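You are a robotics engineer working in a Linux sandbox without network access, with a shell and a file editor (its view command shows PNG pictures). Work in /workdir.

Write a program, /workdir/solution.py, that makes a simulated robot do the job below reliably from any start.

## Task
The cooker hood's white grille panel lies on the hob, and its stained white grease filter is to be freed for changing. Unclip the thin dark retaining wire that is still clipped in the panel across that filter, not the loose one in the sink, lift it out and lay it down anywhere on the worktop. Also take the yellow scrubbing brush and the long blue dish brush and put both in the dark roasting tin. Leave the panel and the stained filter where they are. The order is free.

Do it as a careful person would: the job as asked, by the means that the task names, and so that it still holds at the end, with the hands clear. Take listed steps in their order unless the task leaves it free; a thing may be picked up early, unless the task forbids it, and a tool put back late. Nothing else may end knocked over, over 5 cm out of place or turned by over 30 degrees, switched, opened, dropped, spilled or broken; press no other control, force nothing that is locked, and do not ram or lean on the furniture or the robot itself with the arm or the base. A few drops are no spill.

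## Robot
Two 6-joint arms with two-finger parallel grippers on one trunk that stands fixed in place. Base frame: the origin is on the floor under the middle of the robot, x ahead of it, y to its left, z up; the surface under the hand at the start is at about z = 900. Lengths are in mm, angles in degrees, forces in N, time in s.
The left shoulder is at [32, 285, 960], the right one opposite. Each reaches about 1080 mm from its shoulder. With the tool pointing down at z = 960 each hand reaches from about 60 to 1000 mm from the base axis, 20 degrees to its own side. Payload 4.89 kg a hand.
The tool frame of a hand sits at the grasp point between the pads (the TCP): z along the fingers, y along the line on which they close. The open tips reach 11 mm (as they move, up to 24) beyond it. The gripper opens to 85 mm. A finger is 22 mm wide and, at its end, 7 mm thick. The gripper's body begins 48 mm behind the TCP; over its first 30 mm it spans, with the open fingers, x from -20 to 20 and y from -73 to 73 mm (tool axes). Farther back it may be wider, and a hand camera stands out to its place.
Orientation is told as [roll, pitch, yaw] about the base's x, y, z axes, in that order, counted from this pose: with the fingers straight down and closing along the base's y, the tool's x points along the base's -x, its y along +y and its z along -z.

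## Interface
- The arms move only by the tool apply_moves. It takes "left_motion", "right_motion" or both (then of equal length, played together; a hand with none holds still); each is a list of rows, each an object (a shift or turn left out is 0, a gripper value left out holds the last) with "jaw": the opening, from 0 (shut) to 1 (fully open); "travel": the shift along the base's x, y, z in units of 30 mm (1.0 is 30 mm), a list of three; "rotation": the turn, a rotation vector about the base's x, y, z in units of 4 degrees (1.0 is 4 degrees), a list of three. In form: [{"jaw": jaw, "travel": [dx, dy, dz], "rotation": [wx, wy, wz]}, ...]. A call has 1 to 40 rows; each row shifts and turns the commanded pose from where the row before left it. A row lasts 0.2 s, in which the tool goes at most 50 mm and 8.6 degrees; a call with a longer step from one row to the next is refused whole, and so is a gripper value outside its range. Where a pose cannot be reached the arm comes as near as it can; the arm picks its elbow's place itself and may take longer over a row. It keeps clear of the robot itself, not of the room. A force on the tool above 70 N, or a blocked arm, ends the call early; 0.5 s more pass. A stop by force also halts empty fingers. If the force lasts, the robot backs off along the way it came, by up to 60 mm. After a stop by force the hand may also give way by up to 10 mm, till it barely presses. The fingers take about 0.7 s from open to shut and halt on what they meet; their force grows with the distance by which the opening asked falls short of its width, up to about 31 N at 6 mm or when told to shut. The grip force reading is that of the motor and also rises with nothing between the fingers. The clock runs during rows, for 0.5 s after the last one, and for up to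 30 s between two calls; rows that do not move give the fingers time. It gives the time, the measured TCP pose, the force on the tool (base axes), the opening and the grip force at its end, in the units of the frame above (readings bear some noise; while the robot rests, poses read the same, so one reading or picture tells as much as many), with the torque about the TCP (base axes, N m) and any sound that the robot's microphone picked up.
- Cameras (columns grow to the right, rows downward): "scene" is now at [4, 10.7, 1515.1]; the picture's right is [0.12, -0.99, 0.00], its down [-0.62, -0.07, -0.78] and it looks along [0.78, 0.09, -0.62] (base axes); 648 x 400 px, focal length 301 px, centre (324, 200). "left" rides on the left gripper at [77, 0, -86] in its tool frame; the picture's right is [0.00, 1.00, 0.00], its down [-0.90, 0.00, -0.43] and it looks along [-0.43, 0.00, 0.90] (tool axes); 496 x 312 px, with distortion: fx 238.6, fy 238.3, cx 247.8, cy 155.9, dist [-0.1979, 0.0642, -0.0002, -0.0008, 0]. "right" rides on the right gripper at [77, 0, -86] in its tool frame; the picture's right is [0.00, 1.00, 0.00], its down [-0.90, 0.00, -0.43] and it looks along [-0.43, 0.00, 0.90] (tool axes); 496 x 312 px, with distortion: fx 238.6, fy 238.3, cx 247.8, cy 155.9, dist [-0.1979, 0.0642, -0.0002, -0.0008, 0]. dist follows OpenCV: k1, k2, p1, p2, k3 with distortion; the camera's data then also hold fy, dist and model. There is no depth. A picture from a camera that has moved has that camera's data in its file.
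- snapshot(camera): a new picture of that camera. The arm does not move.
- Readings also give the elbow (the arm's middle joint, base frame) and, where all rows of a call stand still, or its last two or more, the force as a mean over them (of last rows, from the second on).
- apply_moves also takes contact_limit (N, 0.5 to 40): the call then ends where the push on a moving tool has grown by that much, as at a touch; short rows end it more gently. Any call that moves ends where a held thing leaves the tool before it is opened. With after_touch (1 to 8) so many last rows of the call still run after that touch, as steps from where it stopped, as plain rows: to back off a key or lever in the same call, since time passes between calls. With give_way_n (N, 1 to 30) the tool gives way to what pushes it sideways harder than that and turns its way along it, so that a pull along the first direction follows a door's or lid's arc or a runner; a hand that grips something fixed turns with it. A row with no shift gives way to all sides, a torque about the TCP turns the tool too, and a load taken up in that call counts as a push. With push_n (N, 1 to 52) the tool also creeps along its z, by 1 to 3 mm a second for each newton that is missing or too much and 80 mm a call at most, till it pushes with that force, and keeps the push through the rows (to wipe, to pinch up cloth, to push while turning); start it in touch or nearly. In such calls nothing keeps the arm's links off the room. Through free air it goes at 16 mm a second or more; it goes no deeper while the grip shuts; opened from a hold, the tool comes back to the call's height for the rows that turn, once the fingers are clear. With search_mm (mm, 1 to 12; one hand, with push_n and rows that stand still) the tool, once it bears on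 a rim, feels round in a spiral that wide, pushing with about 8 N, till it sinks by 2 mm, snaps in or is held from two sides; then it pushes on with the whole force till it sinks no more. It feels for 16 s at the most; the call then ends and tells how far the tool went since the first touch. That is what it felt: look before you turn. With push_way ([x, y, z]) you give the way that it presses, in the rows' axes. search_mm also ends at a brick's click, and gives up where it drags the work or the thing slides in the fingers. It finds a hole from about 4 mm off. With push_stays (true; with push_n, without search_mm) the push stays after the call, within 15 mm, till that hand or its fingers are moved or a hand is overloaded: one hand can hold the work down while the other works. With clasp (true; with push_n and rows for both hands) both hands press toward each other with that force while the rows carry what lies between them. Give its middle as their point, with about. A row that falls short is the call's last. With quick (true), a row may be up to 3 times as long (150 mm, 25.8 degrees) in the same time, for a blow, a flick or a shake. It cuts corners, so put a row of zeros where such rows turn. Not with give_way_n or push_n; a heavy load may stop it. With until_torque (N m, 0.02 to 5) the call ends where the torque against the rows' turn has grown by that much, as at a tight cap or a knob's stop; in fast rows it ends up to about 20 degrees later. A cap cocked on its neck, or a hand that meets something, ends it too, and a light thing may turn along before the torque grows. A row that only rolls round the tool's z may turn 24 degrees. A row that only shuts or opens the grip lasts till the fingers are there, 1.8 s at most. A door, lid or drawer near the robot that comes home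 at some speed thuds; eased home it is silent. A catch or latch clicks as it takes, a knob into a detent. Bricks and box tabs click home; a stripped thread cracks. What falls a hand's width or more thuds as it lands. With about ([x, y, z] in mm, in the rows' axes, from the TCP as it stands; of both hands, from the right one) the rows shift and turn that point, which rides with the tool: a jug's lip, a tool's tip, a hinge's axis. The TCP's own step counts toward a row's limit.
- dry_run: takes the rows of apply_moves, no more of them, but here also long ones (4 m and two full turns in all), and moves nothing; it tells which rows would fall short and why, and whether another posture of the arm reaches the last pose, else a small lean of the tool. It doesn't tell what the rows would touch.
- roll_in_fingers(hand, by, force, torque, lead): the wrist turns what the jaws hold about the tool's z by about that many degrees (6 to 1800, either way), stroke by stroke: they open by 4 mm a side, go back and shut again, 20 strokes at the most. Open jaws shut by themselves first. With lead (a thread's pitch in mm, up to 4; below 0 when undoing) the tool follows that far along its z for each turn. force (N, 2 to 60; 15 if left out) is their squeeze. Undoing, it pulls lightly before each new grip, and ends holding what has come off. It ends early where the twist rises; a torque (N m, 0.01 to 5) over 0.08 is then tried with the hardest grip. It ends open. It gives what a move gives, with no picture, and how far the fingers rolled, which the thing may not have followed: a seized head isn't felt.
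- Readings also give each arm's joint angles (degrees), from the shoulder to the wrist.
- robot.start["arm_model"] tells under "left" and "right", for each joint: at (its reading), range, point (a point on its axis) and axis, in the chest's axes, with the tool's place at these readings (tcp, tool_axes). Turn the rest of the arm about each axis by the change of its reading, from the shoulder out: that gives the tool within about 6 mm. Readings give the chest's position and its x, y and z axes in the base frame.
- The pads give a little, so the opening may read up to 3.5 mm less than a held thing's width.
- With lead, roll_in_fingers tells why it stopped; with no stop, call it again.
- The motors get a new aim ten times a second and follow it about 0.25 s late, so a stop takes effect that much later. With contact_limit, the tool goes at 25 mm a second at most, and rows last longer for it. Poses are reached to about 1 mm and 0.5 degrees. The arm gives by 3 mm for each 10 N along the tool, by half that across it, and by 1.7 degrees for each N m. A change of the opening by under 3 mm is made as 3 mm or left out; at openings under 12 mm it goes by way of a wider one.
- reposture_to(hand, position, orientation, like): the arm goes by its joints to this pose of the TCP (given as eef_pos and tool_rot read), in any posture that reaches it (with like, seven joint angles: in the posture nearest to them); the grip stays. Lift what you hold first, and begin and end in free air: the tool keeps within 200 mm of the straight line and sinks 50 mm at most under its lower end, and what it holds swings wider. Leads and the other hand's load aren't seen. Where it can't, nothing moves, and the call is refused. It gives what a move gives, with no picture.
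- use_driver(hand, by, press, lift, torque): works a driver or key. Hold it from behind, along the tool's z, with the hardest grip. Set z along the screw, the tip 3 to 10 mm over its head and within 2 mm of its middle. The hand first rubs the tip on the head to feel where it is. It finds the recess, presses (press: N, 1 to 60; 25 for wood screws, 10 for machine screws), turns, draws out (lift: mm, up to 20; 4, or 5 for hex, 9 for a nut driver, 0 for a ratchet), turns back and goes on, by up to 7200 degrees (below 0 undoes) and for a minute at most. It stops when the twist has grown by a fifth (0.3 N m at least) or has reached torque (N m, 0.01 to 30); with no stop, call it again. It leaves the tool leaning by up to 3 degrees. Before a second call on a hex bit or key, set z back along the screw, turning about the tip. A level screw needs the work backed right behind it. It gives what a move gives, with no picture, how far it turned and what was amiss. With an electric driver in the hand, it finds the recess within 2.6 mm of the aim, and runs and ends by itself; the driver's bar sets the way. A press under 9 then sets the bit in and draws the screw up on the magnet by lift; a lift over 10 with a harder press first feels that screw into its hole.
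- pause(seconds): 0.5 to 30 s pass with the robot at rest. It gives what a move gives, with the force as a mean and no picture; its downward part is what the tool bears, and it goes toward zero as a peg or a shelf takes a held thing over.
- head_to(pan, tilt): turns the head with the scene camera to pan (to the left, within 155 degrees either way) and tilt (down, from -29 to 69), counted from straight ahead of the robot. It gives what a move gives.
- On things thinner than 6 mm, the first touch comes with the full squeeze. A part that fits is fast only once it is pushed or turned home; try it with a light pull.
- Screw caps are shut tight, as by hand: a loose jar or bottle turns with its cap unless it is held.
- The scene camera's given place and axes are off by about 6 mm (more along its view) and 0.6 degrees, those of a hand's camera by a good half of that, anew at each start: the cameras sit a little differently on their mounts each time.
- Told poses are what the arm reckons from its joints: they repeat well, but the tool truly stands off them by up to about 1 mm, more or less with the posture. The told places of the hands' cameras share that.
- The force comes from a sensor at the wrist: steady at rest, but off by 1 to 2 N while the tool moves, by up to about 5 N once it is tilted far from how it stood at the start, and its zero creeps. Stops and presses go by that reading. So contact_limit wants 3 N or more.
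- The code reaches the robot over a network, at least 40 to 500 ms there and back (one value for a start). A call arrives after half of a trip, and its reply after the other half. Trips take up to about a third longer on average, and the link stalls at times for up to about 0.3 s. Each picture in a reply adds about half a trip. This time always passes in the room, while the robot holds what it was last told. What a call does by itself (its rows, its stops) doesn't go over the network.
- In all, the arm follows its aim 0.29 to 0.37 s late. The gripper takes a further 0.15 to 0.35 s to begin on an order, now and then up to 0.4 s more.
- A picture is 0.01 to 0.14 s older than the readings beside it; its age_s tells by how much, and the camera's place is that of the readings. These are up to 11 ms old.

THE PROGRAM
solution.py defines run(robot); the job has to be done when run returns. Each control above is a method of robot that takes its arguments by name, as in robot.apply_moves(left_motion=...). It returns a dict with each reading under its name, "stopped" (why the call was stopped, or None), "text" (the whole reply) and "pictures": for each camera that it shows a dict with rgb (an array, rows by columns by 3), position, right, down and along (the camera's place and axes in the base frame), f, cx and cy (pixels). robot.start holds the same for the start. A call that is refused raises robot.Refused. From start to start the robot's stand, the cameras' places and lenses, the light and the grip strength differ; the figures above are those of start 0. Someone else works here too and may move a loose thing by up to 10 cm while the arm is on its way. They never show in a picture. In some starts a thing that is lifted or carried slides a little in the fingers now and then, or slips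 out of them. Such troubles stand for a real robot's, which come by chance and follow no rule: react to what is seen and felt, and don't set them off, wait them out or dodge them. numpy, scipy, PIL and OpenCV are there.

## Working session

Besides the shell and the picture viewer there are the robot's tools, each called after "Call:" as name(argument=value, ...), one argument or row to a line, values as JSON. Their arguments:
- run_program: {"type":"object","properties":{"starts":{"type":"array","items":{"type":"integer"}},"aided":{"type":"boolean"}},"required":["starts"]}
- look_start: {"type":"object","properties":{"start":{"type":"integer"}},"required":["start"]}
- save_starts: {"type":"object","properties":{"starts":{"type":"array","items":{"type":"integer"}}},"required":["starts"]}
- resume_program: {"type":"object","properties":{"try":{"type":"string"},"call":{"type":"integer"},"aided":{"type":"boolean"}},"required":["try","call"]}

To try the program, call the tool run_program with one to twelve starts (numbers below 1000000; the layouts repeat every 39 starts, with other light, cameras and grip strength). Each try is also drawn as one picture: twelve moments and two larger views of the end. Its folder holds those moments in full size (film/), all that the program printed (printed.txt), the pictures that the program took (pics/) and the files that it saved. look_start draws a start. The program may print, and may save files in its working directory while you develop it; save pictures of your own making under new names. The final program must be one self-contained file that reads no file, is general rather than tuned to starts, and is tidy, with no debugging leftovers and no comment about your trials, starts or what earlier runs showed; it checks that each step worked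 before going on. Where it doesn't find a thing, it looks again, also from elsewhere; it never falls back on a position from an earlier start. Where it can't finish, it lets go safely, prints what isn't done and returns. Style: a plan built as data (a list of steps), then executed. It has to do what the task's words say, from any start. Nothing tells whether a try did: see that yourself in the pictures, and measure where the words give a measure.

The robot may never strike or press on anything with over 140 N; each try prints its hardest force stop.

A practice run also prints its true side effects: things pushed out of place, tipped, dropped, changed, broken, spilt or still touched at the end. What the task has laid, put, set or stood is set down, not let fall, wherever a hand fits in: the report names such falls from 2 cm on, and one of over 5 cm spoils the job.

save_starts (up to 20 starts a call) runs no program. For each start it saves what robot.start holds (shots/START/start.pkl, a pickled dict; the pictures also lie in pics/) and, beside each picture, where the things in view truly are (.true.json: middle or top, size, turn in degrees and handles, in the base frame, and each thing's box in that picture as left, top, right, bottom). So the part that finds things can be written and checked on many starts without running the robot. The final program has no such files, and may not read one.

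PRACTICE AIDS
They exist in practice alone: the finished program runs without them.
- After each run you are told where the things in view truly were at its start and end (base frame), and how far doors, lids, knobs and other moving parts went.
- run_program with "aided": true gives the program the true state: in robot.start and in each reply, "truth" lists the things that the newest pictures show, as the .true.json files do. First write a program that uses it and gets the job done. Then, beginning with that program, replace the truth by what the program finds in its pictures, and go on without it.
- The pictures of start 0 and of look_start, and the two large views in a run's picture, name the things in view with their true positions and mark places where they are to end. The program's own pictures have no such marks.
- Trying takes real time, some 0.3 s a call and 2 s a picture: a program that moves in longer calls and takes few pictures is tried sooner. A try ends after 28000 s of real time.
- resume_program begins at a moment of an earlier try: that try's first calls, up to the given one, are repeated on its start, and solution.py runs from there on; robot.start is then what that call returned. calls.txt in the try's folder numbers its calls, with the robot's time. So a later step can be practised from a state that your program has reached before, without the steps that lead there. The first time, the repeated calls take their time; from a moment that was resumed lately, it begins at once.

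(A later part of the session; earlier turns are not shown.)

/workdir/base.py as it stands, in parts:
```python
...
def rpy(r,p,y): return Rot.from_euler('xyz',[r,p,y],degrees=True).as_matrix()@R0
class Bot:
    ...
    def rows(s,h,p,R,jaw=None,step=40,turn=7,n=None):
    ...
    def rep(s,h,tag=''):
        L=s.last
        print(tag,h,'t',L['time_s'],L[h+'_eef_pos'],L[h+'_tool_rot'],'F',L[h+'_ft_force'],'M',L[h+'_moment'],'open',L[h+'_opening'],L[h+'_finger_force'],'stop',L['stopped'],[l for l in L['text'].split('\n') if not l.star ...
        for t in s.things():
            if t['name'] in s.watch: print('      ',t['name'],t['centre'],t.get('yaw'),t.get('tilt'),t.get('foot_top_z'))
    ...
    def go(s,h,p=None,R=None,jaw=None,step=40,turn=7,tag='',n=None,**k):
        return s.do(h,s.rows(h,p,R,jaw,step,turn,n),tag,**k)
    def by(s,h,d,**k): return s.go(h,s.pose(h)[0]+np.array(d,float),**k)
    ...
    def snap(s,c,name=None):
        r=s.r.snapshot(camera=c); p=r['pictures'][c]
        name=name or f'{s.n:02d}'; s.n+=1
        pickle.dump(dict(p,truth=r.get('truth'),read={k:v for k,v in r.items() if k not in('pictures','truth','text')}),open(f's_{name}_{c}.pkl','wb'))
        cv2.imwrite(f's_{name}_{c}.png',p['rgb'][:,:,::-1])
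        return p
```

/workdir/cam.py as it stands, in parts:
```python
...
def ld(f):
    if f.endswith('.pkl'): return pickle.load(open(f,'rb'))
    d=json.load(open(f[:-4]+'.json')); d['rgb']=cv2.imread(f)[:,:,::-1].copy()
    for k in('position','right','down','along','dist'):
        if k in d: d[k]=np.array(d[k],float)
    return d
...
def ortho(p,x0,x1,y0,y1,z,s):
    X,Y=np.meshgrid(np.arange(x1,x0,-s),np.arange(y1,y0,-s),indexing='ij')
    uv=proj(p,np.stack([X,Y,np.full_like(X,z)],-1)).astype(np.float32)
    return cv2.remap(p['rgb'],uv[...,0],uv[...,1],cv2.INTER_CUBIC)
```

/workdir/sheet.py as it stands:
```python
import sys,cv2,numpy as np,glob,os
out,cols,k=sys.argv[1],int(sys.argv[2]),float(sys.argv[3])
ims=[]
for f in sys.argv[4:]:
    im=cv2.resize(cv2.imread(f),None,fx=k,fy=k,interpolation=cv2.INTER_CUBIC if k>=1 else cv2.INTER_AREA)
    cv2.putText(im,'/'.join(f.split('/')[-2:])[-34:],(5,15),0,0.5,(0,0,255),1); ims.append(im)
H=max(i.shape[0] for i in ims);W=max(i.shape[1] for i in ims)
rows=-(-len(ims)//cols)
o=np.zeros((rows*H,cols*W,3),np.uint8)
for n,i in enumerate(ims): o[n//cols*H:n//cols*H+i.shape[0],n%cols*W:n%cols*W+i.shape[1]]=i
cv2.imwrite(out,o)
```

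Call:
run_program(
  starts=[0],
  aided=true,
)

```text
start 0: the program ran to its end; ended at 40 s after 32 calls; force stops 0; side effects: wire a is still touched; picture: runs/005_start0/film.png
truly, at the start (base frame, mm): hood grille panel middle [882.0, -50.0, 998.0], turned -90.0 degrees; scrubbing brush middle [837.0, -170.0, 991.0], turned 0.0 degrees; roasting tin middle [505.0, 150.0, 932.0], turned -90.0 degrees; dish brush middle [917.0, -217.0, 990.0], turned -92.0 degrees; oven mode dial middle [347.0, 92.0, 806.0], turned to 0.0 degrees (shut 0.0, open 270.0); retaining wire middle [861.0, 97.0, 954.0], turned -90.0 degrees
truly, at the end (base frame, mm): hood grille panel middle [882.0, -50.0, 998.0], turned -90.0 degrees; scrubbing brush middle [837.0, -170.0, 991.0], turned 0.0 degrees; roasting tin middle [505.0, 150.0, 932.0], turned -90.0 degrees; dish brush middle [917.0, -217.0, 990.0], turned -92.0 degrees; retaining wire middle [860.0, 97.0, 961.0], turned -90.0 degrees; left pan support middle [900.0, 84.0, 925.0], turned -90.0 degrees; used grease filter middle [860.0, -50.0, 948.0], its own corners [[675.0, 216.0, 948.0], [675.0, -317.0, 948.0], [1045.0, -317.0, 948.0], [1045.0, 216.0, 948.0]], 100% lying open; chilli oil bottle middle [1113.0, 268.0, 1044.0], turned -86.0 degrees; right pan support middle [898.0, -133.0, 925.0], turned -90.0 degrees; spaghetti tin middle [1088.0, 495.0, 1037.0], turned -90.0 degrees; top drawer unit drawer middle [607.0, 523.0, 778.0], slid to 0.0 (shut 0.0, open 475.0)
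truly, parts that move: oven mode dial turns from 0 (shut) to 270 (open) degrees: 0 at the start, 0 to 0 on the way, 0 at the end; top drawer unit drawer slides from 0 (shut) to 475 (open) mm: 0 at the start, 0 to 0 on the way, 0 at the end
en 14.8 0.0 stop None []
       hood grille panel [882.0, -50.0, 998.0] -90.0 0 [945.0, 1051.0]
       retaining wire [861.0, 97.0, 954.0] -90.0 0 [950.0, 958.0]
jaw left t 30.6 [799.7, 186.8, 974.9] [0.0, 0.1, 0.1] F [0.8, -0.8, 0.6] M [-0.03, 0.13, 0.17] open 2.0 24.7 stop None []
       hood grille panel [882.0, -50.0, 998.0] -90.0 0 [945.0, 1051.0]
       retaining wire [861.0, 97.0, 954.0] -90.0 0 [950.0, 958.0]
up left t 32.0 [799.7, 186.8, 975.1] [0.0, 0.1, 0.1] F [0.3, -0.1, -3.8] M [-0.03, 0.06, 0.16] open 2.0 24.6 stop None []
       hood grille panel [882.0, -50.0, 998.0] -90.0 0 [945.0, 1052.0]
       retaining wire [861.0, 97.0, 954.0] -90.0 0 [950.0, 958.0]
up left t 33.0 [800.2, 186.9, 978.3] [0.0, 0.1, 0.1] F [-0.2, 0.3, -0.6] M [-0.03, 0.01, 0.05] open 2.0 24.2 stop None ['heard: pop']
       hood grille panel [882.0, -50.0, 998.0] -90.0 0 [945.0, 1051.0]
       retaining wire [861.0, 97.0, 956.0] -90.0 1 [950.0, 962.0]
up left t 34.1 [800.0, 186.7, 980.0] [0.0, 0.2, 0.1] F [0.5, 0.0, -0.5] M [-0.03, 0.16, 0.06] open 2.0 24.0 stop None []
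       hood grille panel [882.0, -50.0, 998.0] -90.0 0 [945.0, 1051.0]
       retaining wire [861.0, 97.0, 957.0] -90.0 1 [949.0, 965.0]
up left t 35.2 [800.0, 186.8, 981.6] [0.0, 0.2, 0.1] F [0.6, -0.1, -1.3] M [-0.03, 0.16, 0.05] open 2.0 24.3 stop None []
       hood grille panel [882.0, -50.0, 998.0] -90.0 0 [945.0, 1051.0]
       retaining wire [861.0, 97.0, 957.0] -90.0 2 [947.0, 967.0]
up left t 36.3 [799.9, 187.0, 984.2] [0.0, 0.2, 0.1] F [-0.2, 0.4, -0.6] M [-0.05, 0.16, 0.06] open 2.0 24.2 stop None []
       hood grille panel [882.0, -50.0, 998.0] -90.0 0 [945.0, 1051.0]
       retaining wire [860.0, 97.0, 958.0] -90.0 3 [945.0, 971.0]
up left t 37.3 [799.8, 186.9, 986.4] [0.0, 0.0, 0.0] F [0.0, 0.2, 0.0] M [-0.03, 0.03, -0.01] open 2.0 24.7 stop None []
       hood grille panel [882.0, -50.0, 998.0] -90.0 0 [945.0, 1051.0]
       retaining wire [860.0, 97.0, 960.0] -90.0 3 [946.0, 973.0]
up left t 38.4 [799.7, 186.8, 988.0] [0.0, 0.1, 0.0] F [0.6, -0.3, -0.3] M [0.04, 0.09, 0.0] open 2.0 24.3 stop None []
       hood grille panel [882.0, -50.0, 998.0] -90.0 0 [945.0, 1051.0]
       retaining wire [860.0, 97.0, 960.0] -90.0 4 [946.0, 975.0]
up left t 39.6 [799.6, 186.9, 990.4] [0.0, 0.1, 0.0] F [0.4, -0.4, -0.6] M [0.05, 0.08, 0.01] open 2.0 24.7 stop None []
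       hood grille panel [882.0, -50.0, 998.0] -90.0 0 [945.0, 1051.0]
       retaining wire [860.0, 97.0, 961.0] -90.0 5 [946.0, 977.0]
```

```bash
cd /workdir; grep -v '^      ' runs/005_start0/printed.txt | head -16; python3 sheet.py v/b.png 2 2 runs/005_start0/s_*left.png
```

```text
 left t 3.7 [799.9, 159.6, 1059.6] [0.0, 0.3, 0.3] F [0.5, 0.1, 0.5] M [-0.02, 0.06, 0.01] open 0.0 25.0 stop None []
jaw left t 4.7 [799.8, 159.8, 1059.7] [0.0, 0.1, 0.3] F [0.0, 0.1, 0.4] M [-0.02, -0.01, 0.01] open 0.0 25.2 stop None []
 left t 6.3 [800.5, 159.7, 985.2] [0.0, 0.1, -0.2] F [-0.3, -0.1, 0.3] M [0.0, -0.06, 0.01] open 0.0 25.1 stop None []
touch left t 10.3 [800.7, 159.4, 973.5] [0.0, 0.1, -0.2] F [0.5, 0.2, 1.4] M [0.0, 0.07, 0.0] open 0.0 24.7 stop stopped in row 15 (left hand): the force on the tool changed by as much as was asked; the commanded pose now lies on the row's line, as far along as the tool got ["stopped in row 15 (left hand): the force on the tool changed by as much as was asked; the commanded pose now lies on the row's line, as far along as the tool got"]
 left t 11.6 [800.7, 159.4, 973.5] [0.0, 0.1, -0.2] F [0.7, 0.1, 1.3] M [-0.01, 0.1, 0.01] open 0.0 25.1 stop None []
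 left t 13.3 [800.1, 159.5, 983.1] [0.0, 0.1, -0.2] F [0.0, -0.3, -0.4] M [0.03, 0.01, -0.02] open 14.8 0.1 stop None []
jaw left t 14.4 [800.1, 159.5, 983.1] [0.0, 0.1, -0.2] F [0.2, -0.1, -0.5] M [0.0, 0.03, -0.01] open 14.8 0.1 stop None []
touch left t 17.6 [800.3, 159.7, 973.9] [0.0, 0.1, -0.2] F [0.3, 0.4, 1.2] M [-0.01, 0.04, 0.02] open 14.8 0.2 stop stopped in row 13 (left hand): the force on the tool changed by as much as was asked; the commanded pose now lies on the row's line, as far along as the tool got ["stopped in row 13 (left hand): the force on the tool changed by as much as was asked; the commanded pose now lies on the row's line, as far along as the tool got"]
 left t 18.9 [800.3, 159.7, 973.9] [0.0, 0.1, -0.2] F [0.3, 0.1, 1.0] M [0.03, 0.05, 0.03] open 14.8 0.1 stop None []
 left t 19.9 [800.4, 159.7, 983.4] [0.0, 0.1, -0.2] F [0.2, -0.1, -0.3] M [-0.01, 0.01, 0.0] open 14.8 0.1 stop None []
 left t 21.0 [800.0, 187.5, 985.1] [-0.1, 0.1, -0.2] F [-0.4, 0.2, 0.4] M [-0.01, -0.07, 0.02] open 14.8 0.0 stop None []
touch left t 25.2 [799.8, 187.3, 973.8] [0.0, 0.1, -0.2] F [-0.1, 0.2, 1.7] M [-0.03, 0.0, 0.01] open 14.8 0.1 stop stopped in row 16 (left hand): the force on the tool changed by as much as was asked; the commanded pose now lies on the row's line, as far along as the tool got ["stopped in row 16 (left hand): the force on the tool changed by as much as was asked; the commanded pose now lies on the row's line, as far along as the tool got"]
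 left t 26.4 [799.8, 187.3, 973.9] [0.0, 0.1, -0.2] F [0.0, 0.5, 1.5] M [-0.06, 0.0, 0.0] open 14.8 0.1 stop None []
 left t 27.8 [799.6, 187.0, 974.9] [0.0, 0.1, -0.2] F [0.0, 0.0, 0.7] M [0.0, 0.0, 0.0] open 14.8 0.1 stop None []
 left t 28.9 [799.6, 187.0, 975.0] [0.0, 0.1, -0.2] F [-0.1, 0.3, 0.5] M [-0.05, -0.01, 0.0] open 14.8 0.0 stop None []
jaw left t 30.6 [799.7, 186.8, 974.9] [0.0, 0.1, 0.1] F [0.8, -0.8, 0.6] M [-0.03, 0.13, 0.17] open 2.0 24.7 stop None []
```

View /workdir/v/b.png

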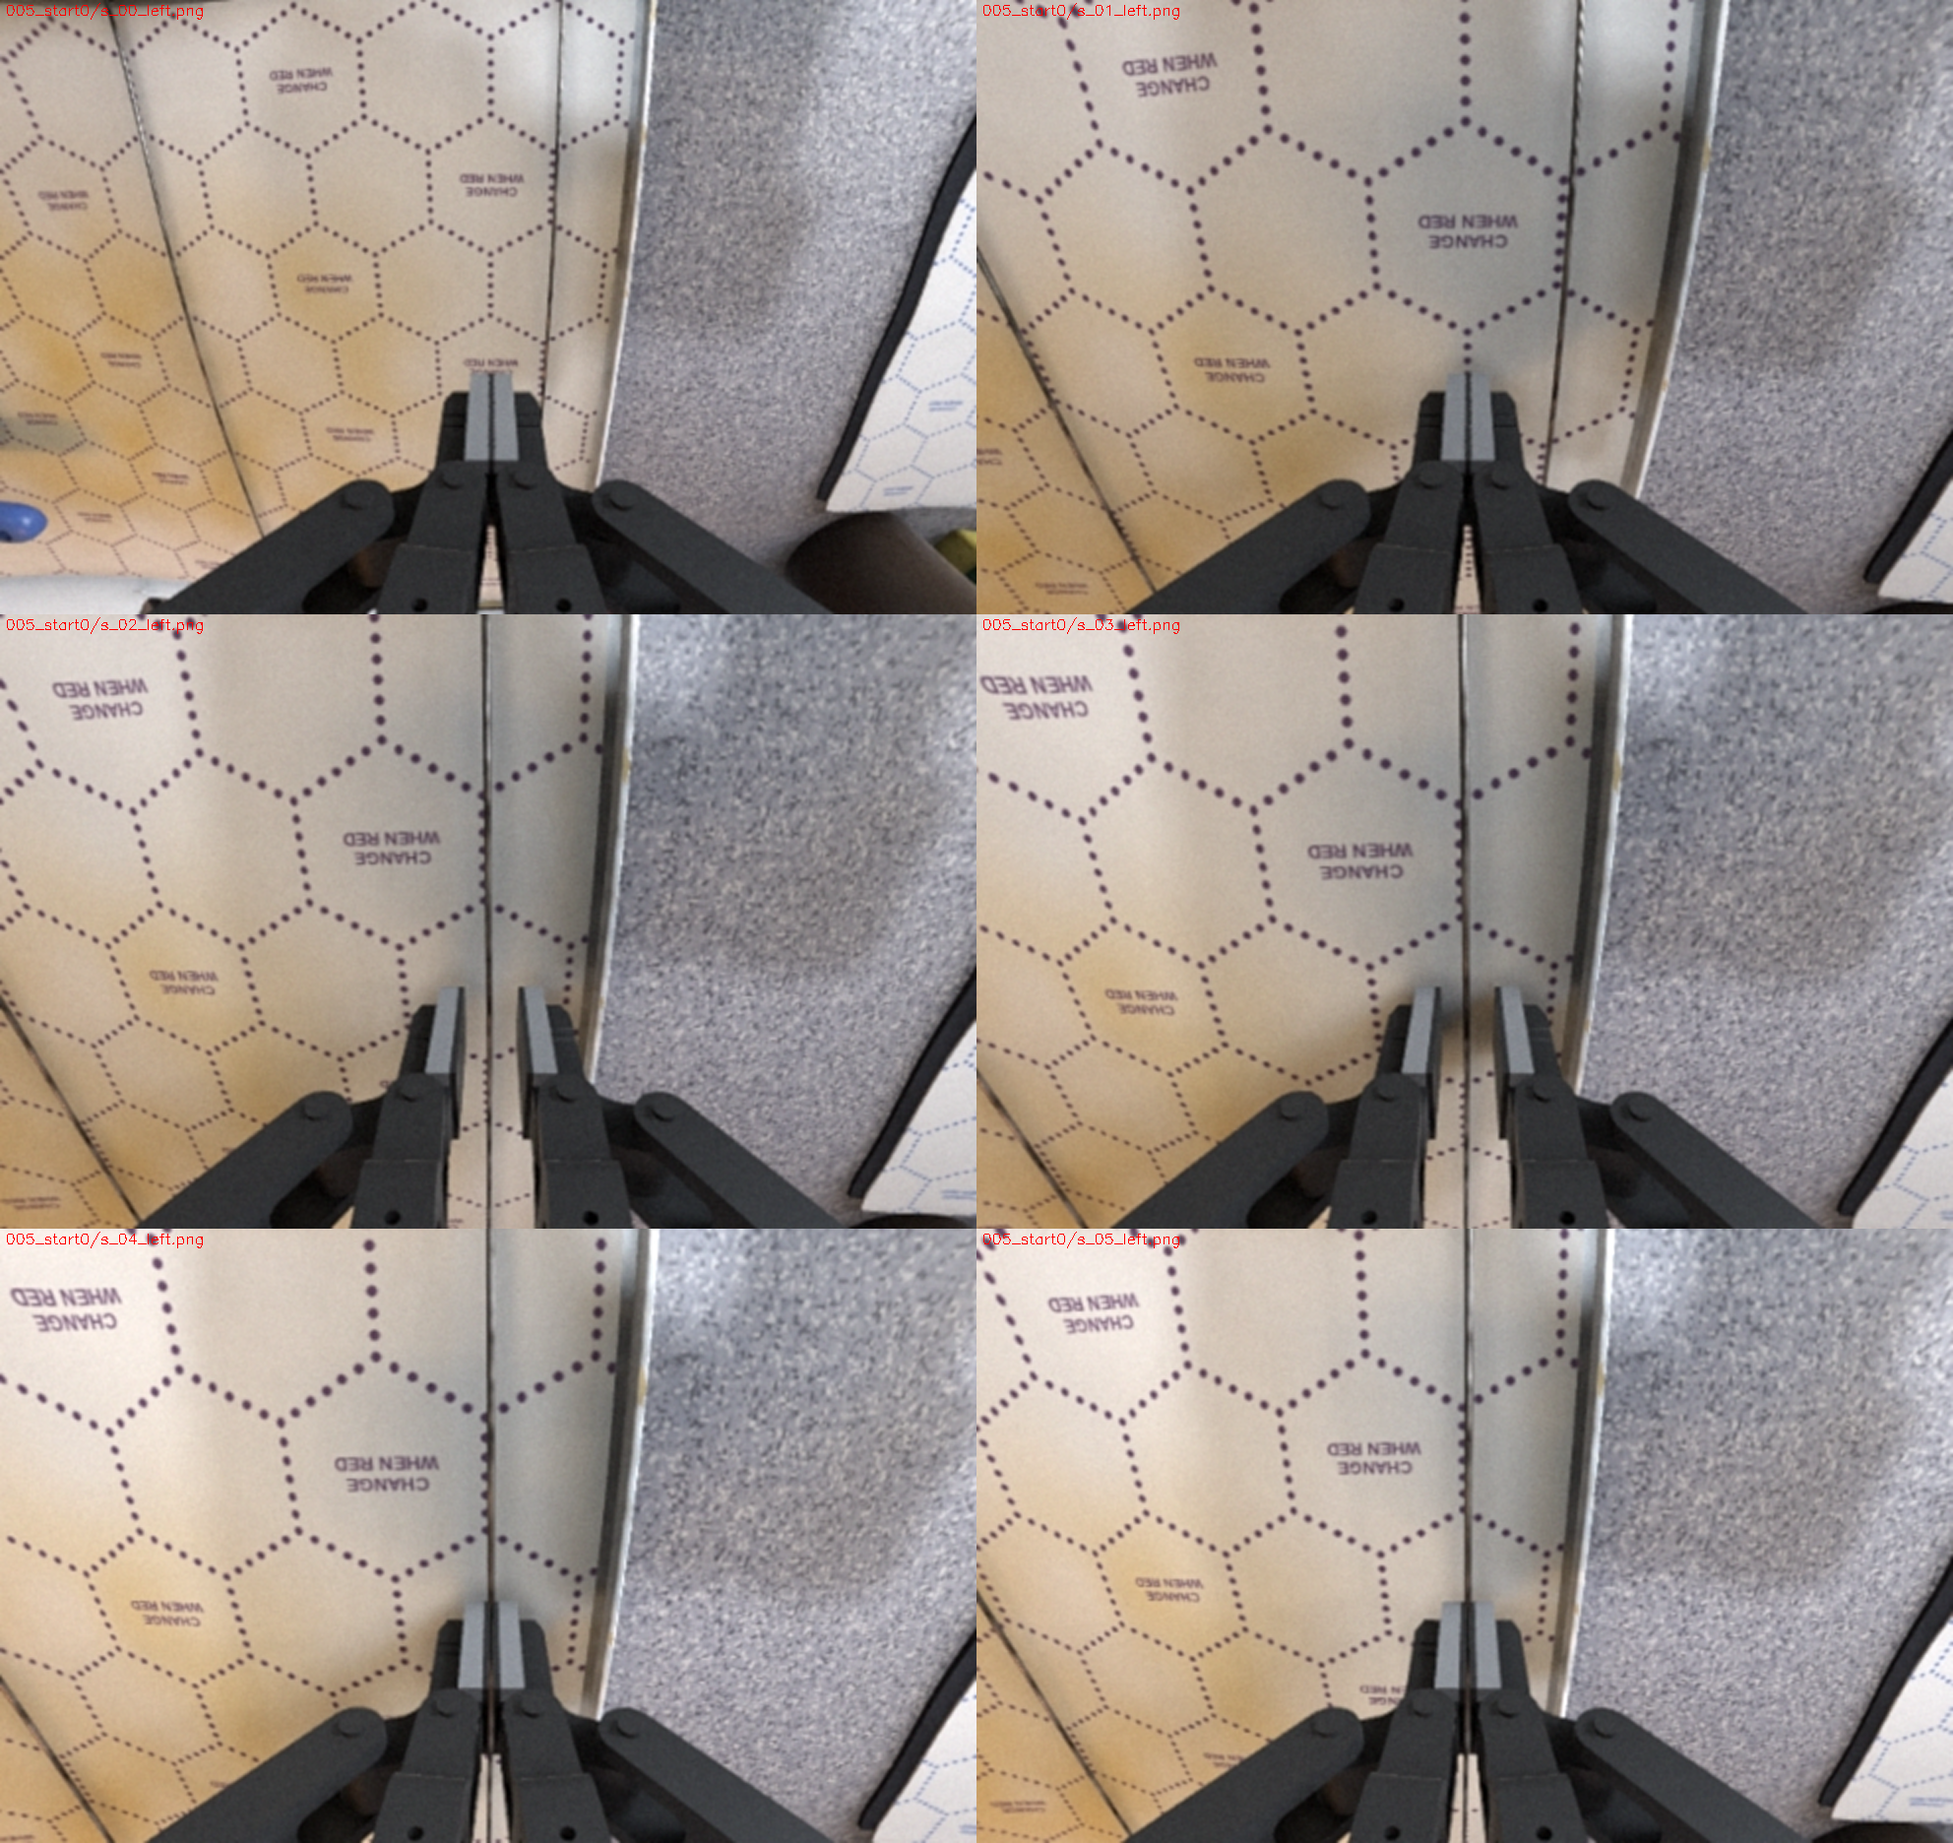

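```bash
cd /workdir; tail -5 runs/005_start0/calls.txt; cat base.py > solution.py; cat >> solution.py <<'E'
def run(robot):
    b=Bot(robot); h='left'
    b.watch=('retaining wire',)
    b.go('right',[640,-120,1130],rpy(0,0,0)); b.go('right',[700,-100,1100],rpy(30,-10,0))
    for i in range(6):
        b.by(h,[0,0,5],tag='up')
    b.snap('right')
    for i in range(4):
        b.by(h,[0,0,20],step=10,tag='up')
    b.snap('right'); b.snap('scene')
    for i in range(3):
        b.last=robot.pause(seconds=3); b.rep(h)
    b.snap('right'); b.snap('scene'); b.snap(h)
E
```

```text
28 37.3 s apply_moves
29 38.4 s apply_moves
30 39.6 s apply_moves
31 39.8 s snapshot
32 40.1 s snapshot
```

Call:
resume_program(
  try="runs/005_start0",
  call=32,
  aided=true,
)

```text
start 0: the program ran to its end; ended at 69 s after 21 calls; force stops 0; side effects: wire a is still touched; picture: runs/006_start0/film.png
truly, at the start (base frame, mm): hood grille panel middle [882.0, -50.0, 998.0], turned -90.0 degrees; scrubbing brush middle [837.0, -170.0, 991.0], turned 0.0 degrees; roasting tin middle [505.0, 150.0, 932.0], turned -90.0 degrees; dish brush middle [917.0, -217.0, 990.0], turned -92.0 degrees; oven mode dial middle [347.0, 92.0, 806.0], turned to 0.0 degrees (shut 0.0, open 270.0); retaining wire middle [861.0, 97.0, 954.0], turned -90.0 degrees
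truly, at the end (base frame, mm): hood grille panel middle [882.0, -50.0, 998.0], turned -90.0 degrees; scrubbing brush middle [837.0, -170.0, 991.0], turned 0.0 degrees; roasting tin middle [505.0, 150.0, 932.0], turned -90.0 degrees; dish brush middle [917.0, -217.0, 990.0], turned -92.0 degrees; retaining wire middle [859.0, 123.0, 1016.0], turned -92.0 degrees; left pan support middle [900.0, 84.0, 925.0], turned -90.0 degrees; used grease filter middle [860.0, -50.0, 948.0], its own corners [[675.0, 216.0, 948.0], [675.0, -317.0, 948.0], [1045.0, -317.0, 948.0], [1045.0, 216.0, 948.0]], 100% lying open; right pan support middle [898.0, -133.0, 925.0], turned -90.0 degrees; front left knob middle [715.0, -312.0, 920.0], turned to 0.0 degrees (shut 0.0, open 170.0); right slide bolt middle [1089.0, 194.0, 1038.0], slid to 0.0 (shut 0.0, open 12.0); chilli oil bottle middle [1113.0, 268.0, 1044.0], turned -86.0 degrees; spaghetti tin lid middle [1088.0, 495.0, 1169.0], turned -90.0 degrees; spaghetti tin middle [1088.0, 495.0, 1037.0], turned -90.0 degrees
truly, parts that move: oven mode dial turns from 0 (shut) to 270 (open) degrees: 0 at the start, 0 to 0 on the way, 0 at the end; top drawer unit drawer slides from 0 (shut) to 475 (open) mm: 0 at the start, 0 to 0 on the way, 0 at the end; front left knob turns from 0 (shut) to 170 (open) degrees: 0 at the start, 0 to 0 on the way, 0 at the end; right slide bolt slides from 0 (shut) to 12 (open) mm: -0 at the start, -0 to -0 on the way, 0 at the end
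.0, 97.0, 961.0] -90.0 5 [946.0, 977.0]
up left t 45.6 [800.0, 187.5, 995.6] [0.0, 0.0, 0.0] F [0.3, 0.5, -0.5] M [-0.05, 0.07, 0.0] open 2.0 24.6 stop None []
       retaining wire [860.0, 98.0, 964.0] -90.0 6 [946.0, 982.0]
up left t 46.7 [799.7, 187.3, 1000.4] [0.0, 0.1, 0.0] F [0.4, 0.1, -0.6] M [-0.03, 0.1, 0.01] open 2.0 24.6 stop None []
       retaining wire [860.0, 98.0, 967.0] -91.0 8 [946.0, 988.0]
up left t 47.8 [799.5, 187.2, 1005.8] [0.0, 0.0, 0.0] F [-0.2, 0.0, -0.9] M [0.0, 0.02, 0.0] open 2.0 24.9 stop None []
       retaining wire [860.0, 98.0, 969.0] -91.0 9 [946.0, 993.0]
up left t 48.9 [799.7, 187.4, 1010.9] [0.0, 0.0, 0.0] F [0.4, -0.1, -0.7] M [0.01, 0.1, 0.0] open 2.0 24.2 stop None []
       retaining wire [860.0, 99.0, 972.0] -91.0 11 [946.0, 998.0]
up left t 50.0 [799.4, 187.1, 1015.8] [0.0, 0.1, 0.0] F [0.7, -0.1, -0.5] M [0.0, 0.12, 0.0] open 2.0 23.4 stop None []
       retaining wire [859.0, 99.0, 974.0] -91.0 13 [945.0, 1003.0]
up left t 51.0 [799.4, 187.0, 1020.2] [0.0, 0.0, 0.0] F [0.1, 0.2, -0.8] M [-0.03, 0.04, -0.01] open 2.0 24.1 stop None []
       retaining wire [859.0, 100.0, 976.0] -91.0 14 [946.0, 1007.0]
up left t 52.6 [799.3, 187.2, 1040.7] [0.0, 0.1, 0.0] F [0.3, 0.8, -0.3] M [-0.1, 0.07, 0.02] open 2.0 24.1 stop None []
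       retaining wire [859.0, 103.0, 987.0] -91.0 21 [945.0, 1028.0]
up left t 54.0 [799.6, 186.9, 1060.8] [0.0, 0.0, 0.0] F [-0.1, 0.3, -0.3] M [-0.03, 0.02, -0.02] open 2.0 24.0 stop None []
       retaining wire [859.0, 108.0, 997.0] -91.0 28 [945.0, 1048.0]
up left t 55.3 [799.5, 187.2, 1080.1] [0.0, 0.0, 0.0] F [0.0, 0.5, -0.7] M [-0.07, 0.07, -0.04] open 2.0 24.3 stop None []
       retaining wire [859.0, 114.0, 1006.0] -91.0 36 [944.0, 1067.0]
up left t 56.5 [799.7, 187.4, 1100.7] [0.0, 0.0, 0.0] F [0.5, 0.1, -0.2] M [-0.02, 0.07, 0.0] open 2.0 23.9 stop None []
       retaining wire [859.0, 123.0, 1016.0] -92.0 45 [944.0, 1088.0]
 left t 60.9 [799.7, 187.3, 1100.7] [0.0, 0.0, 0.0] F [0.3, 0.0, -0.4] M [-0.01, 0.04, 0.0] open 2.0 23.9 stop None []
       retaining wire [859.0, 123.0, 1016.0] -92.0 45 [944.0, 1088.0]
 left t 64.5 [799.7, 187.4, 1100.7] [0.0, 0.0, 0.0] F [0.4, 0.1, -0.4] M [-0.02, 0.05, 0.01] open 2.0 24.2 stop None []
       retaining wire [859.0, 123.0, 1016.0] -92.0 45 [944.0, 1088.0]
 left t 68.2 [799.7, 187.4, 1100.7] [0.0, 0.0, 0.0] F [0.0, 0.0, -0.5] M [-0.01, 0.0, 0.0] open 2.0 24.4 stop None []
       retaining wire [859.0, 123.0, 1016.0] -92.0 45 [944.0, 1088.0]
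```

```bash
cd /workdir; python3 sheet.py v/b.png 2 1.5 runs/006_start0/s_*.png
```

```text
(no output)
```

View /workdir/v/b.png

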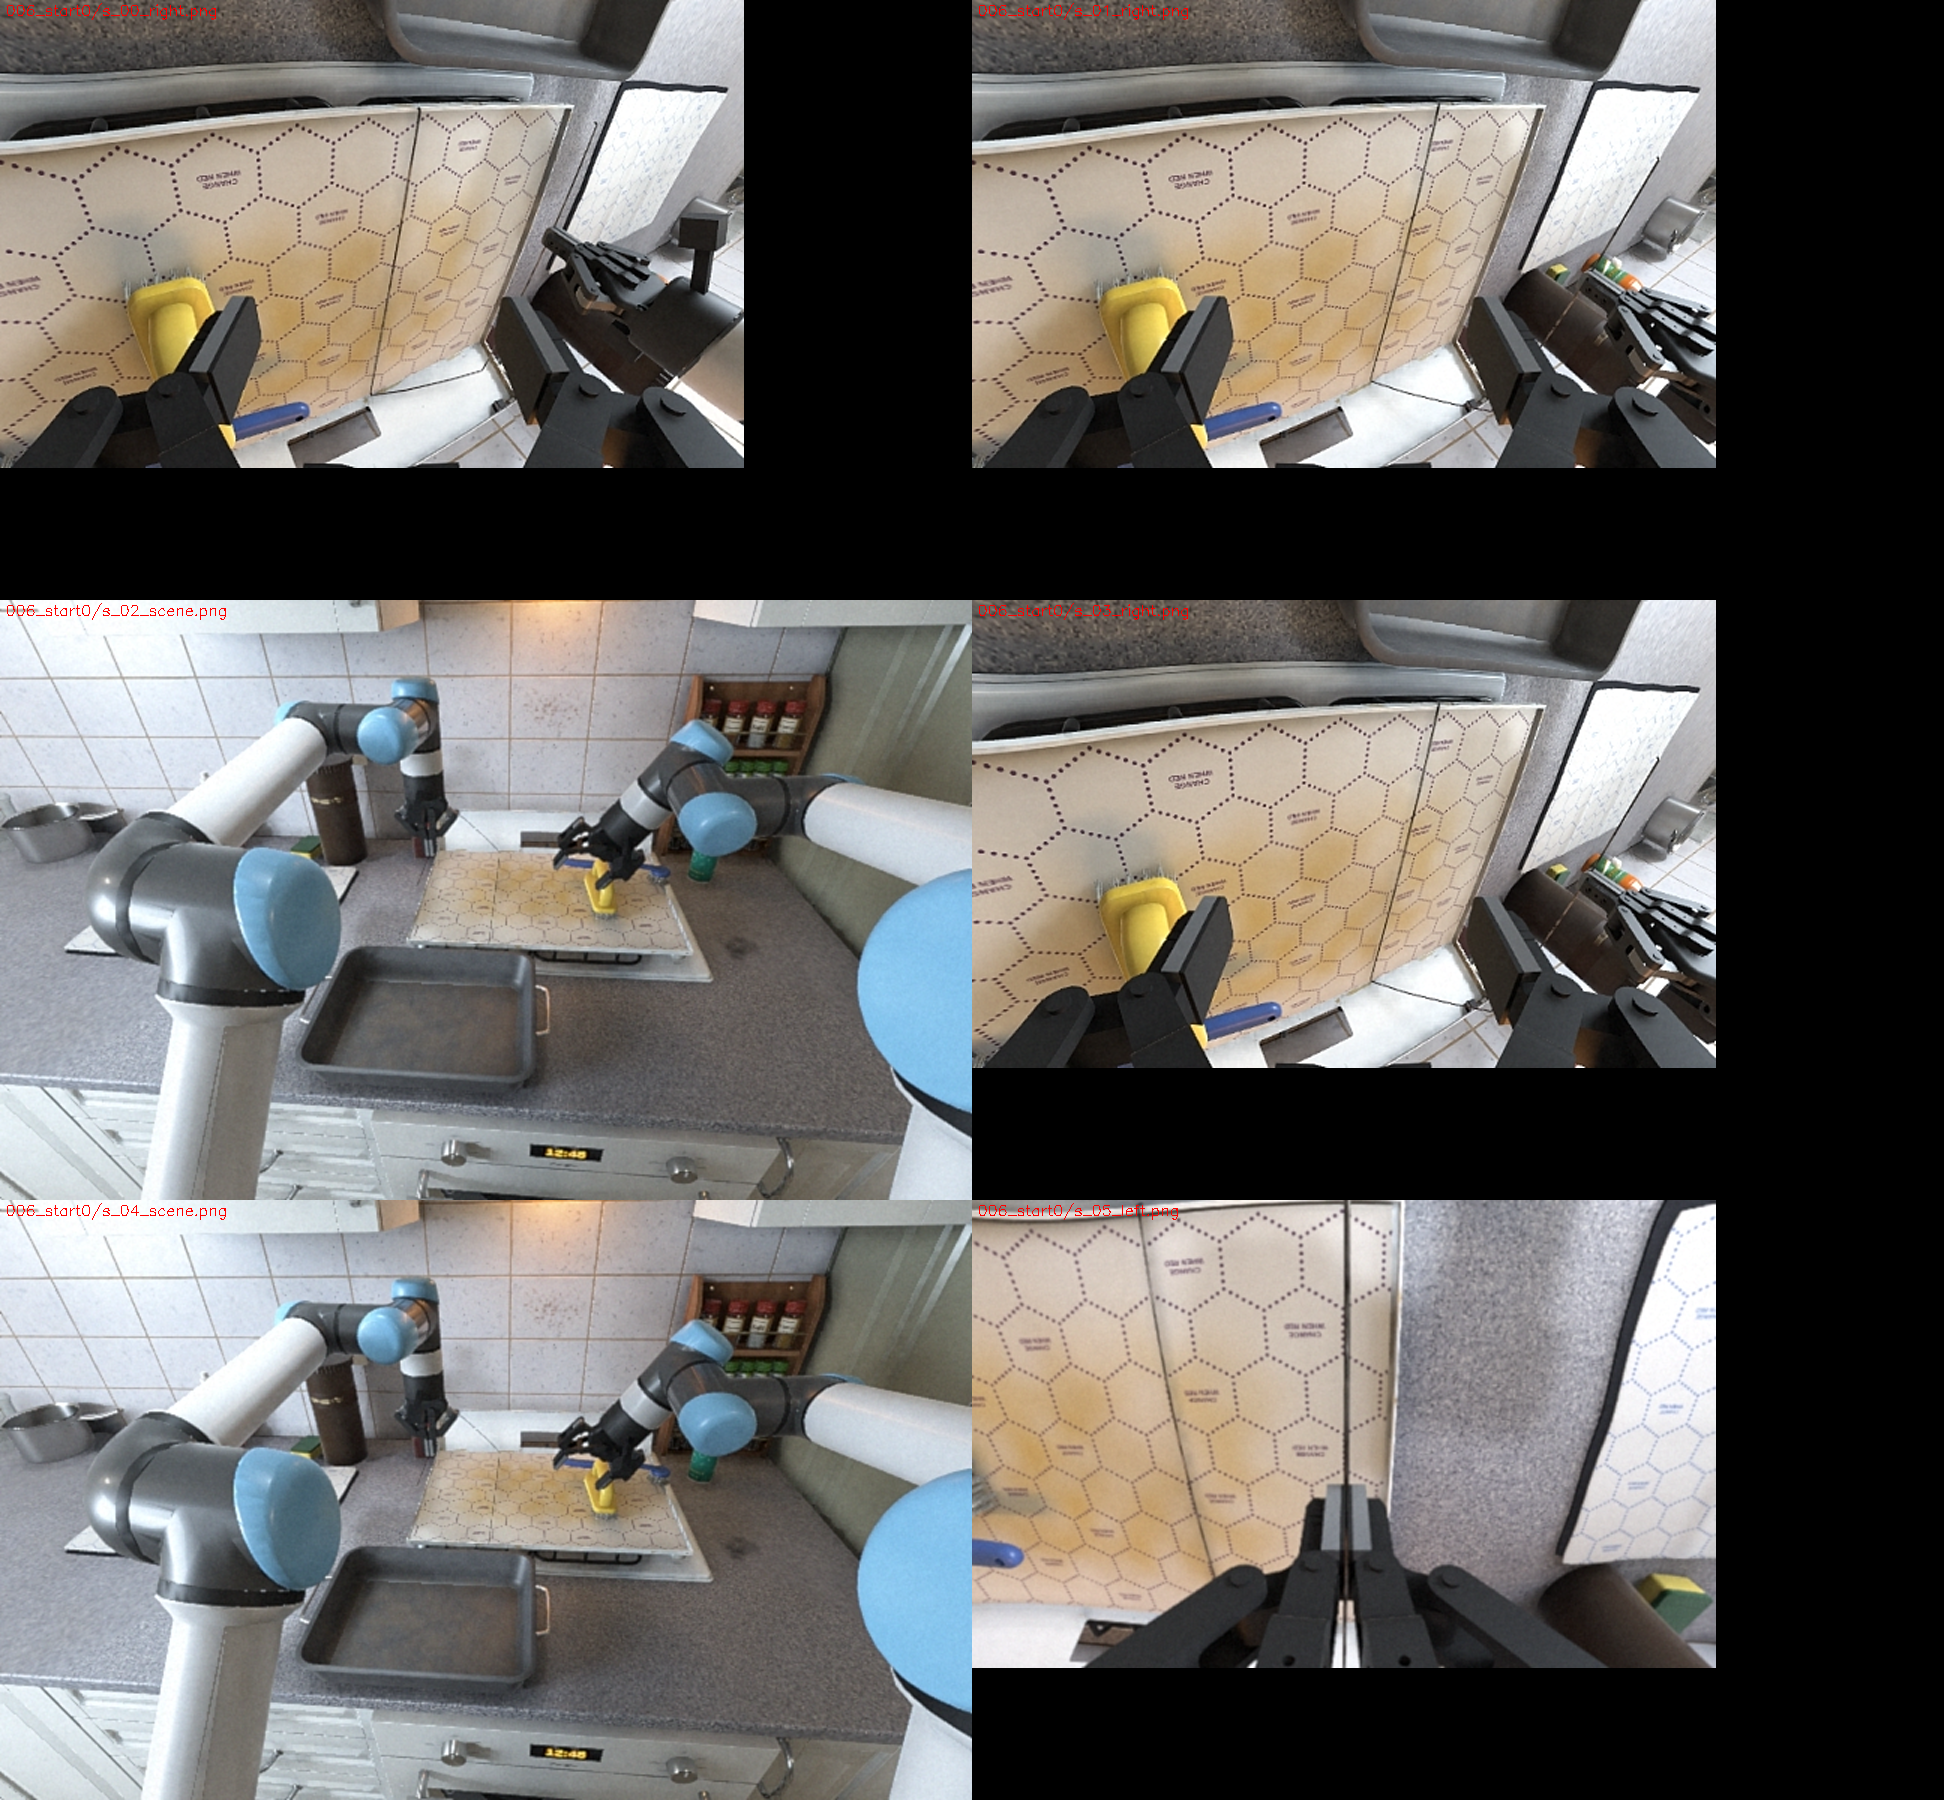

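```bash
cd /workdir; tail -2 runs/006_start0/calls.txt; cat base.py > solution.py; cat >> solution.py <<'E'
def run(robot):
    b=Bot(robot); h='left'
    b.watch=('retaining wire',)
    r=robot.dry_run(left_motion=b.rows(h,[800,187,1300],None,n=6)); print(r.keys()); print(r['text'][:1500])
    r=robot.dry_run(left_motion=b.rows(h,[700,187,1100],None,n=1)); print(r.keys()); print(r['text'][:1500])
    b.go('right',[640,-120,1130],rpy(45,-10,0))
    for i in range(5):
        b.by(h,[-2,0,16],step=8,tag='up')
    b.snap('right'); b.snap('scene')
    b.go(h,[650,187,1200],step=15)
    b.go('right',[520,20,1120],rpy(60,-10,0)); b.snap('right')
    b.go('right',[480,100,1090],rpy(75,-10,0)); b.snap('right')
    b.go('right',[560,-120,1130],rpy(45,-10,0))
    b.go(h,[520,560,1200],rpy(0,0,90),step=20); b.snap('left')
    b.go('right',[760,-220,1150],rpy(0,0,0)); b.snap('right')
    b.go('right',[890,-240,1100],rpy(0,-5,0)); b.snap('right')
    b.go('right',[900,-240,1080],rpy(0,-5,0)@Rot.from_euler('z',90,degrees=True).as_matrix()); b.snap('right')
    b.go('right',[600,-300,1250],rpy(0,0,0)); b.snap('right')
    b.last=robot.head_to(pan=0,tilt=42); b.snap('scene')
E
```

```text
52 68.7 s snapshot
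53 69.0 s snapshot
```

Call:
resume_program(
  try="runs/006_start0",
  call=53,
  aided=true,
)

```text
start 0: the program ran to its end; ended at 107 s after 28 calls; force stops 0; side effects: wire a is still touched; picture: runs/007_start0/film.png
truly, at the start (base frame, mm): hood grille panel middle [882.0, -50.0, 998.0], turned -90.0 degrees; scrubbing brush middle [837.0, -170.0, 991.0], turned 0.0 degrees; roasting tin middle [505.0, 150.0, 932.0], turned -90.0 degrees; dish brush middle [917.0, -217.0, 990.0], turned -92.0 degrees; oven mode dial middle [347.0, 92.0, 806.0], turned to 0.0 degrees (shut 0.0, open 270.0); retaining wire middle [861.0, 97.0, 954.0], turned -90.0 degrees
truly, at the end (base frame, mm): hood grille panel middle [882.0, -50.0, 998.0], turned -90.0 degrees; scrubbing brush middle [837.0, -170.0, 991.0], turned 0.0 degrees; roasting tin middle [505.0, 150.0, 932.0], turned -90.0 degrees; dish brush middle [917.0, -217.0, 990.0], turned -92.0 degrees; retaining wire middle [542.0, 616.0, 1091.0], turned -11.0 degrees; front left knob middle [715.0, -312.0, 920.0], turned to 0.0 degrees (shut 0.0, open 170.0); front right knob middle [793.0, -312.0, 920.0], turned to 0.0 degrees (shut 0.0, open 170.0); top drawer unit drawer middle [607.0, 523.0, 778.0], slid to 0.0 (shut 0.0, open 475.0); new carbon filter middle [828.0, 695.0, 902.0], its own corners [[650.0, 955.0, 902.0], [650.0, 433.0, 902.0], [1007.0, 433.0, 902.0], [1008.0, 956.0, 902.0]], 100% lying open
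truly, parts that move: oven mode dial turns from 0 (shut) to 270 (open) degrees: 0 at the start, 0 to 0 on the way, 0 at the end; top drawer unit drawer slides from 0 (shut) to 475 (open) mm: 0 at the start, 0 to 0 on the way, 0 at the end; front left knob turns from 0 (shut) to 170 (open) degrees: 0 at the start, 0 to 0 on the way, 0 at the end; right slide bolt slides from 0 (shut) to 12 (open) mm: 0 at the start, 0 to 0 on the way, 0 at the end; oven temperature dial turns from 0 (shut) to 260 (open) degrees: 0 at the start, 0 to 0 on the way, 0 at the end; left slide bolt slides from 0 (shut) to 12 (open) mm: 0 at the start, 0 to 0 on the way, 0 at the end; front right knob turns from 0 (shut) to 170 (open) degrees: 0 at the start, 0 to 0 on the way, 0 at the end
[795.3, 186.8, 1132.5] [0.0, 0.0, 0.0] F [-0.3, -0.1, -0.9] M [0.01, -0.03, -0.01] open 2.0 24.0 stop None []
       retaining wire [854.0, 144.0, 1032.0] -93.0 62 [945.0, 1119.0]
up left t 75.3 [793.3, 187.5, 1147.9] [0.0, 0.0, 0.0] F [0.1, -0.4, -0.7] M [0.06, 0.03, 0.01] open 2.0 24.0 stop None []
       retaining wire [852.0, 150.0, 1045.0] -94.0 65 [955.0, 1135.0]
up left t 76.8 [791.0, 187.2, 1164.0] [0.0, 0.0, 0.0] F [-0.1, 0.4, -0.8] M [-0.04, 0.01, 0.01] open 2.0 24.4 stop None []
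       retaining wire [849.0, 150.0, 1061.0] -94.0 66 [970.0, 1151.0]
up left t 78.3 [789.1, 187.1, 1179.8] [0.0, 0.1, 0.0] F [-0.1, 0.2, -0.1] M [-0.02, 0.01, 0.01] open 2.0 23.8 stop None []
       retaining wire [847.0, 150.0, 1076.0] -94.0 66 [986.0, 1167.0]
 left t 81.8 [650.1, 187.2, 1200.0] [0.0, 0.0, 0.0] F [0.4, 0.3, -0.2] M [-0.01, 0.09, 0.0] open 2.0 24.0 stop None []
       retaining wire [707.0, 162.0, 1092.0] -99.0 74 [995.0, 1188.0]
 right t 83.6 [519.0, 20.0, 1120.2] [59.9, -9.7, 0.0] F [-1.0, -3.1, 5.1] M [-0.39, -0.02, -0.14] open 85.2 0.0 stop None []
       retaining wire [707.0, 162.0, 1092.0] -99.0 74 [995.0, 1188.0]
 right t 85.4 [480.3, 99.6, 1089.7] [75.0, -10.2, -0.2] F [-1.6, -3.7, 6.0] M [-0.65, -0.03, -0.24] open 85.2 0.1 stop None []
       retaining wire [707.0, 162.0, 1092.0] -99.0 74 [995.0, 1188.0]
 right t 87.8 [559.6, -120.1, 1130.4] [45.4, -10.2, 0.2] F [-1.0, -2.2, 3.8] M [-0.15, -0.04, -0.11] open 85.2 0.1 stop None []
       retaining wire [707.0, 162.0, 1091.0] -99.0 74 [994.0, 1188.0]
 left t 92.7 [520.2, 559.0, 1199.6] [-0.2, 0.2, 89.9] F [0.2, 0.1, -0.3] M [-0.03, 0.02, 0.03] open 2.0 24.1 stop None []
       retaining wire [544.0, 616.0, 1091.0] -10.0 75 [994.0, 1188.0]
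 right t 95.2 [759.6, -219.4, 1149.2] [0.2, 0.2, 0.0] F [0.6, -1.0, 0.6] M [0.12, 0.08, 0.0] open 85.2 0.1 stop None []
       retaining wire [543.0, 616.0, 1091.0] -10.0 75 [994.0, 1189.0]
 right t 97.2 [890.5, -240.2, 1100.1] [-0.3, -4.9, 0.0] F [0.0, -1.6, 0.3] M [0.23, 0.02, 0.03] open 85.2 0.0 stop None []
       retaining wire [543.0, 616.0, 1091.0] -10.0 75 [994.0, 1189.0]
 right t 101.1 [900.0, -240.0, 1080.4] [5.2, -0.1, -90.3] F [0.5, -1.9, 0.7] M [0.25, 0.09, 0.02] open 85.2 0.0 stop None []
       retaining wire [542.0, 616.0, 1091.0] -11.0 76 [993.0, 1188.0]
 right t 104.9 [599.5, -300.1, 1249.8] [-0.1, -0.2, 0.2] F [1.6, -0.4, 0.5] M [0.09, 0.27, 0.0] open 85.2 0.1 stop None []
       retaining wire [542.0, 616.0, 1091.0] -11.0 76 [993.0, 1188.0]
```

```bash
cd /workdir; head -20 runs/007_start0/printed.txt | cut -c1-700; python3 sheet.py v/b.png 2 1.9 $(ls runs/007_start0/s_*right.png | head -6);  python3 -c "
from cam import *
import glob
fs=sorted(glob.glob('runs/007_start0/s_*.pkl'));print(fs)
a=ortho(ld('shots/8/pics/000_scene.png'),250.,1250.,-750.,1150.,900.,1.)
for x in range(300,1250,100): cv2.line(a,(0,1250-x),(20,1250-x),(255,0,0)); cv2.putText(a,str(x),(22,1254-x),0,.4,(255,0,0))
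for y in range(-700,1150,100): cv2.line(a,(1150-y,0),(1150-y,20),(255,0,0)); cv2.putText(a,str(y),(1140-y,32),0,.4,(255,0,0))
cv2.imwrite('v/c.png',a[:,:,::-1])
"
```

```text
dict_keys(['stopped', 'text', 'left hand would fall short', 'truth', 'pictures'])
left hand would fall short: row 4, 5, 6 (row 4: joint 3 at its end (1 is at the shoulder); short by 34.0 mm and 0.0 degrees; no clear posture reaches the last pose from here; it does with the tool turned by [0.0, -30.0, 0.0] degrees about the base axes)
dict_keys(['stopped', 'text', 'every row is in reach', 'truth', 'pictures'])
every row is in reach
 right t 71.0 [640.4, -120.2, 1129.4] [44.8, -10.2, -0.3] F [-1.1, -2.1, 3.9] M [-0.16, -0.05, -0.13] open 85.2 0.0 stop None []
       retaining wire [859.0, 123.0, 1016.0] -92.0 45 [944.0, 1088.0]
up left t 72.4 [797.6, 186.9, 1116.0] [0.0, 0.0, 0.0] F [0.2, 0.1, -0.6] M [-0.02, 0.01, -0.01] open 2.0 24.4 stop None []
       retaining wire [857.0, 132.0, 1024.0] -92.0 52 [944.0, 1103.0]
up left t 73.9 [795.3, 186.8, 1132.5] [0.0, 0.0, 0.0] F [-0.3, -0.1, -0.9] M [0.01, -0.03, -0.01] open 2.0 24.0 stop None []
       retaining wire [854.0, 144.0, 1032.0] -93.0 62 [945.0, 1119.0]
up left t 75.3 [793.3, 187.5, 1147.9] [0.0, 0.0, 0.0] F [0.1, -0.4, -0.7] M [0.06, 0.03, 0.01] open 2.0 24.0 stop None []
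       retaining wire [852.0, 150.0, 1045.0] -94.0 65 [955.0, 1135.0]
up left t 76.8 [791.0, 187.2, 1164.0] [0.0, 0.0, 0.0] F [-0.1, 0.4, -0.8] M [-0.04, 0.01, 0.01] open 2.0 24.4 stop None []
       retaining wire [849.0, 150.0, 1061.0] -94.0 66 [970.0, 1151.0]
up left t 78.3 [789.1, 187.1, 1179.8] [0.0, 0.1, 0.0] F [-0.1, 0.2, -0.1] M [-0.02, 0.01, 0.01] open 2.0 23.8 stop None []
       retaining wire [847.0, 150.0, 1076.0] -94.0 66 [986.0, 1167.0]
 left t 81.8 [650.1, 187.2, 1200.0] [0.0, 0.0, 0.0] F [0.4, 0.3, -0.2] M [-0.01, 0.09, 0.0] open 2.0 24.0 stop None []
       retaining wire [707.0, 162.0, 1092.0] -99.0 74 [995.0, 1188.0]
 right t 83.6 [519.0, 20.0, 1120.2] [59.9, -9.7, 0.0] F [-1.0, -3.1, 5.1] M [-0.39, -0.02, -0.14] open 85.2 0.0 stop None []
       retaining wire [707.0, 162.0, 1092.0] -99.0 74 [995.0, 1188.0]
['runs/007_start0/s_00_right.pkl', 'runs/007_start0/s_01_scene.pkl', 'runs/007_start0/s_02_right.pkl', 'runs/007_start0/s_03_right.pkl', 'runs/007_start0/s_04_left.pkl', 'runs/007_start0/s_05_right.pkl', 'runs/007_start0/s_06_right.pkl', 'runs/007_start0/s_07_right.pkl', 'runs/007_start0/s_08_right.pkl', 'runs/007_start0/s_09_scene.pkl']
```

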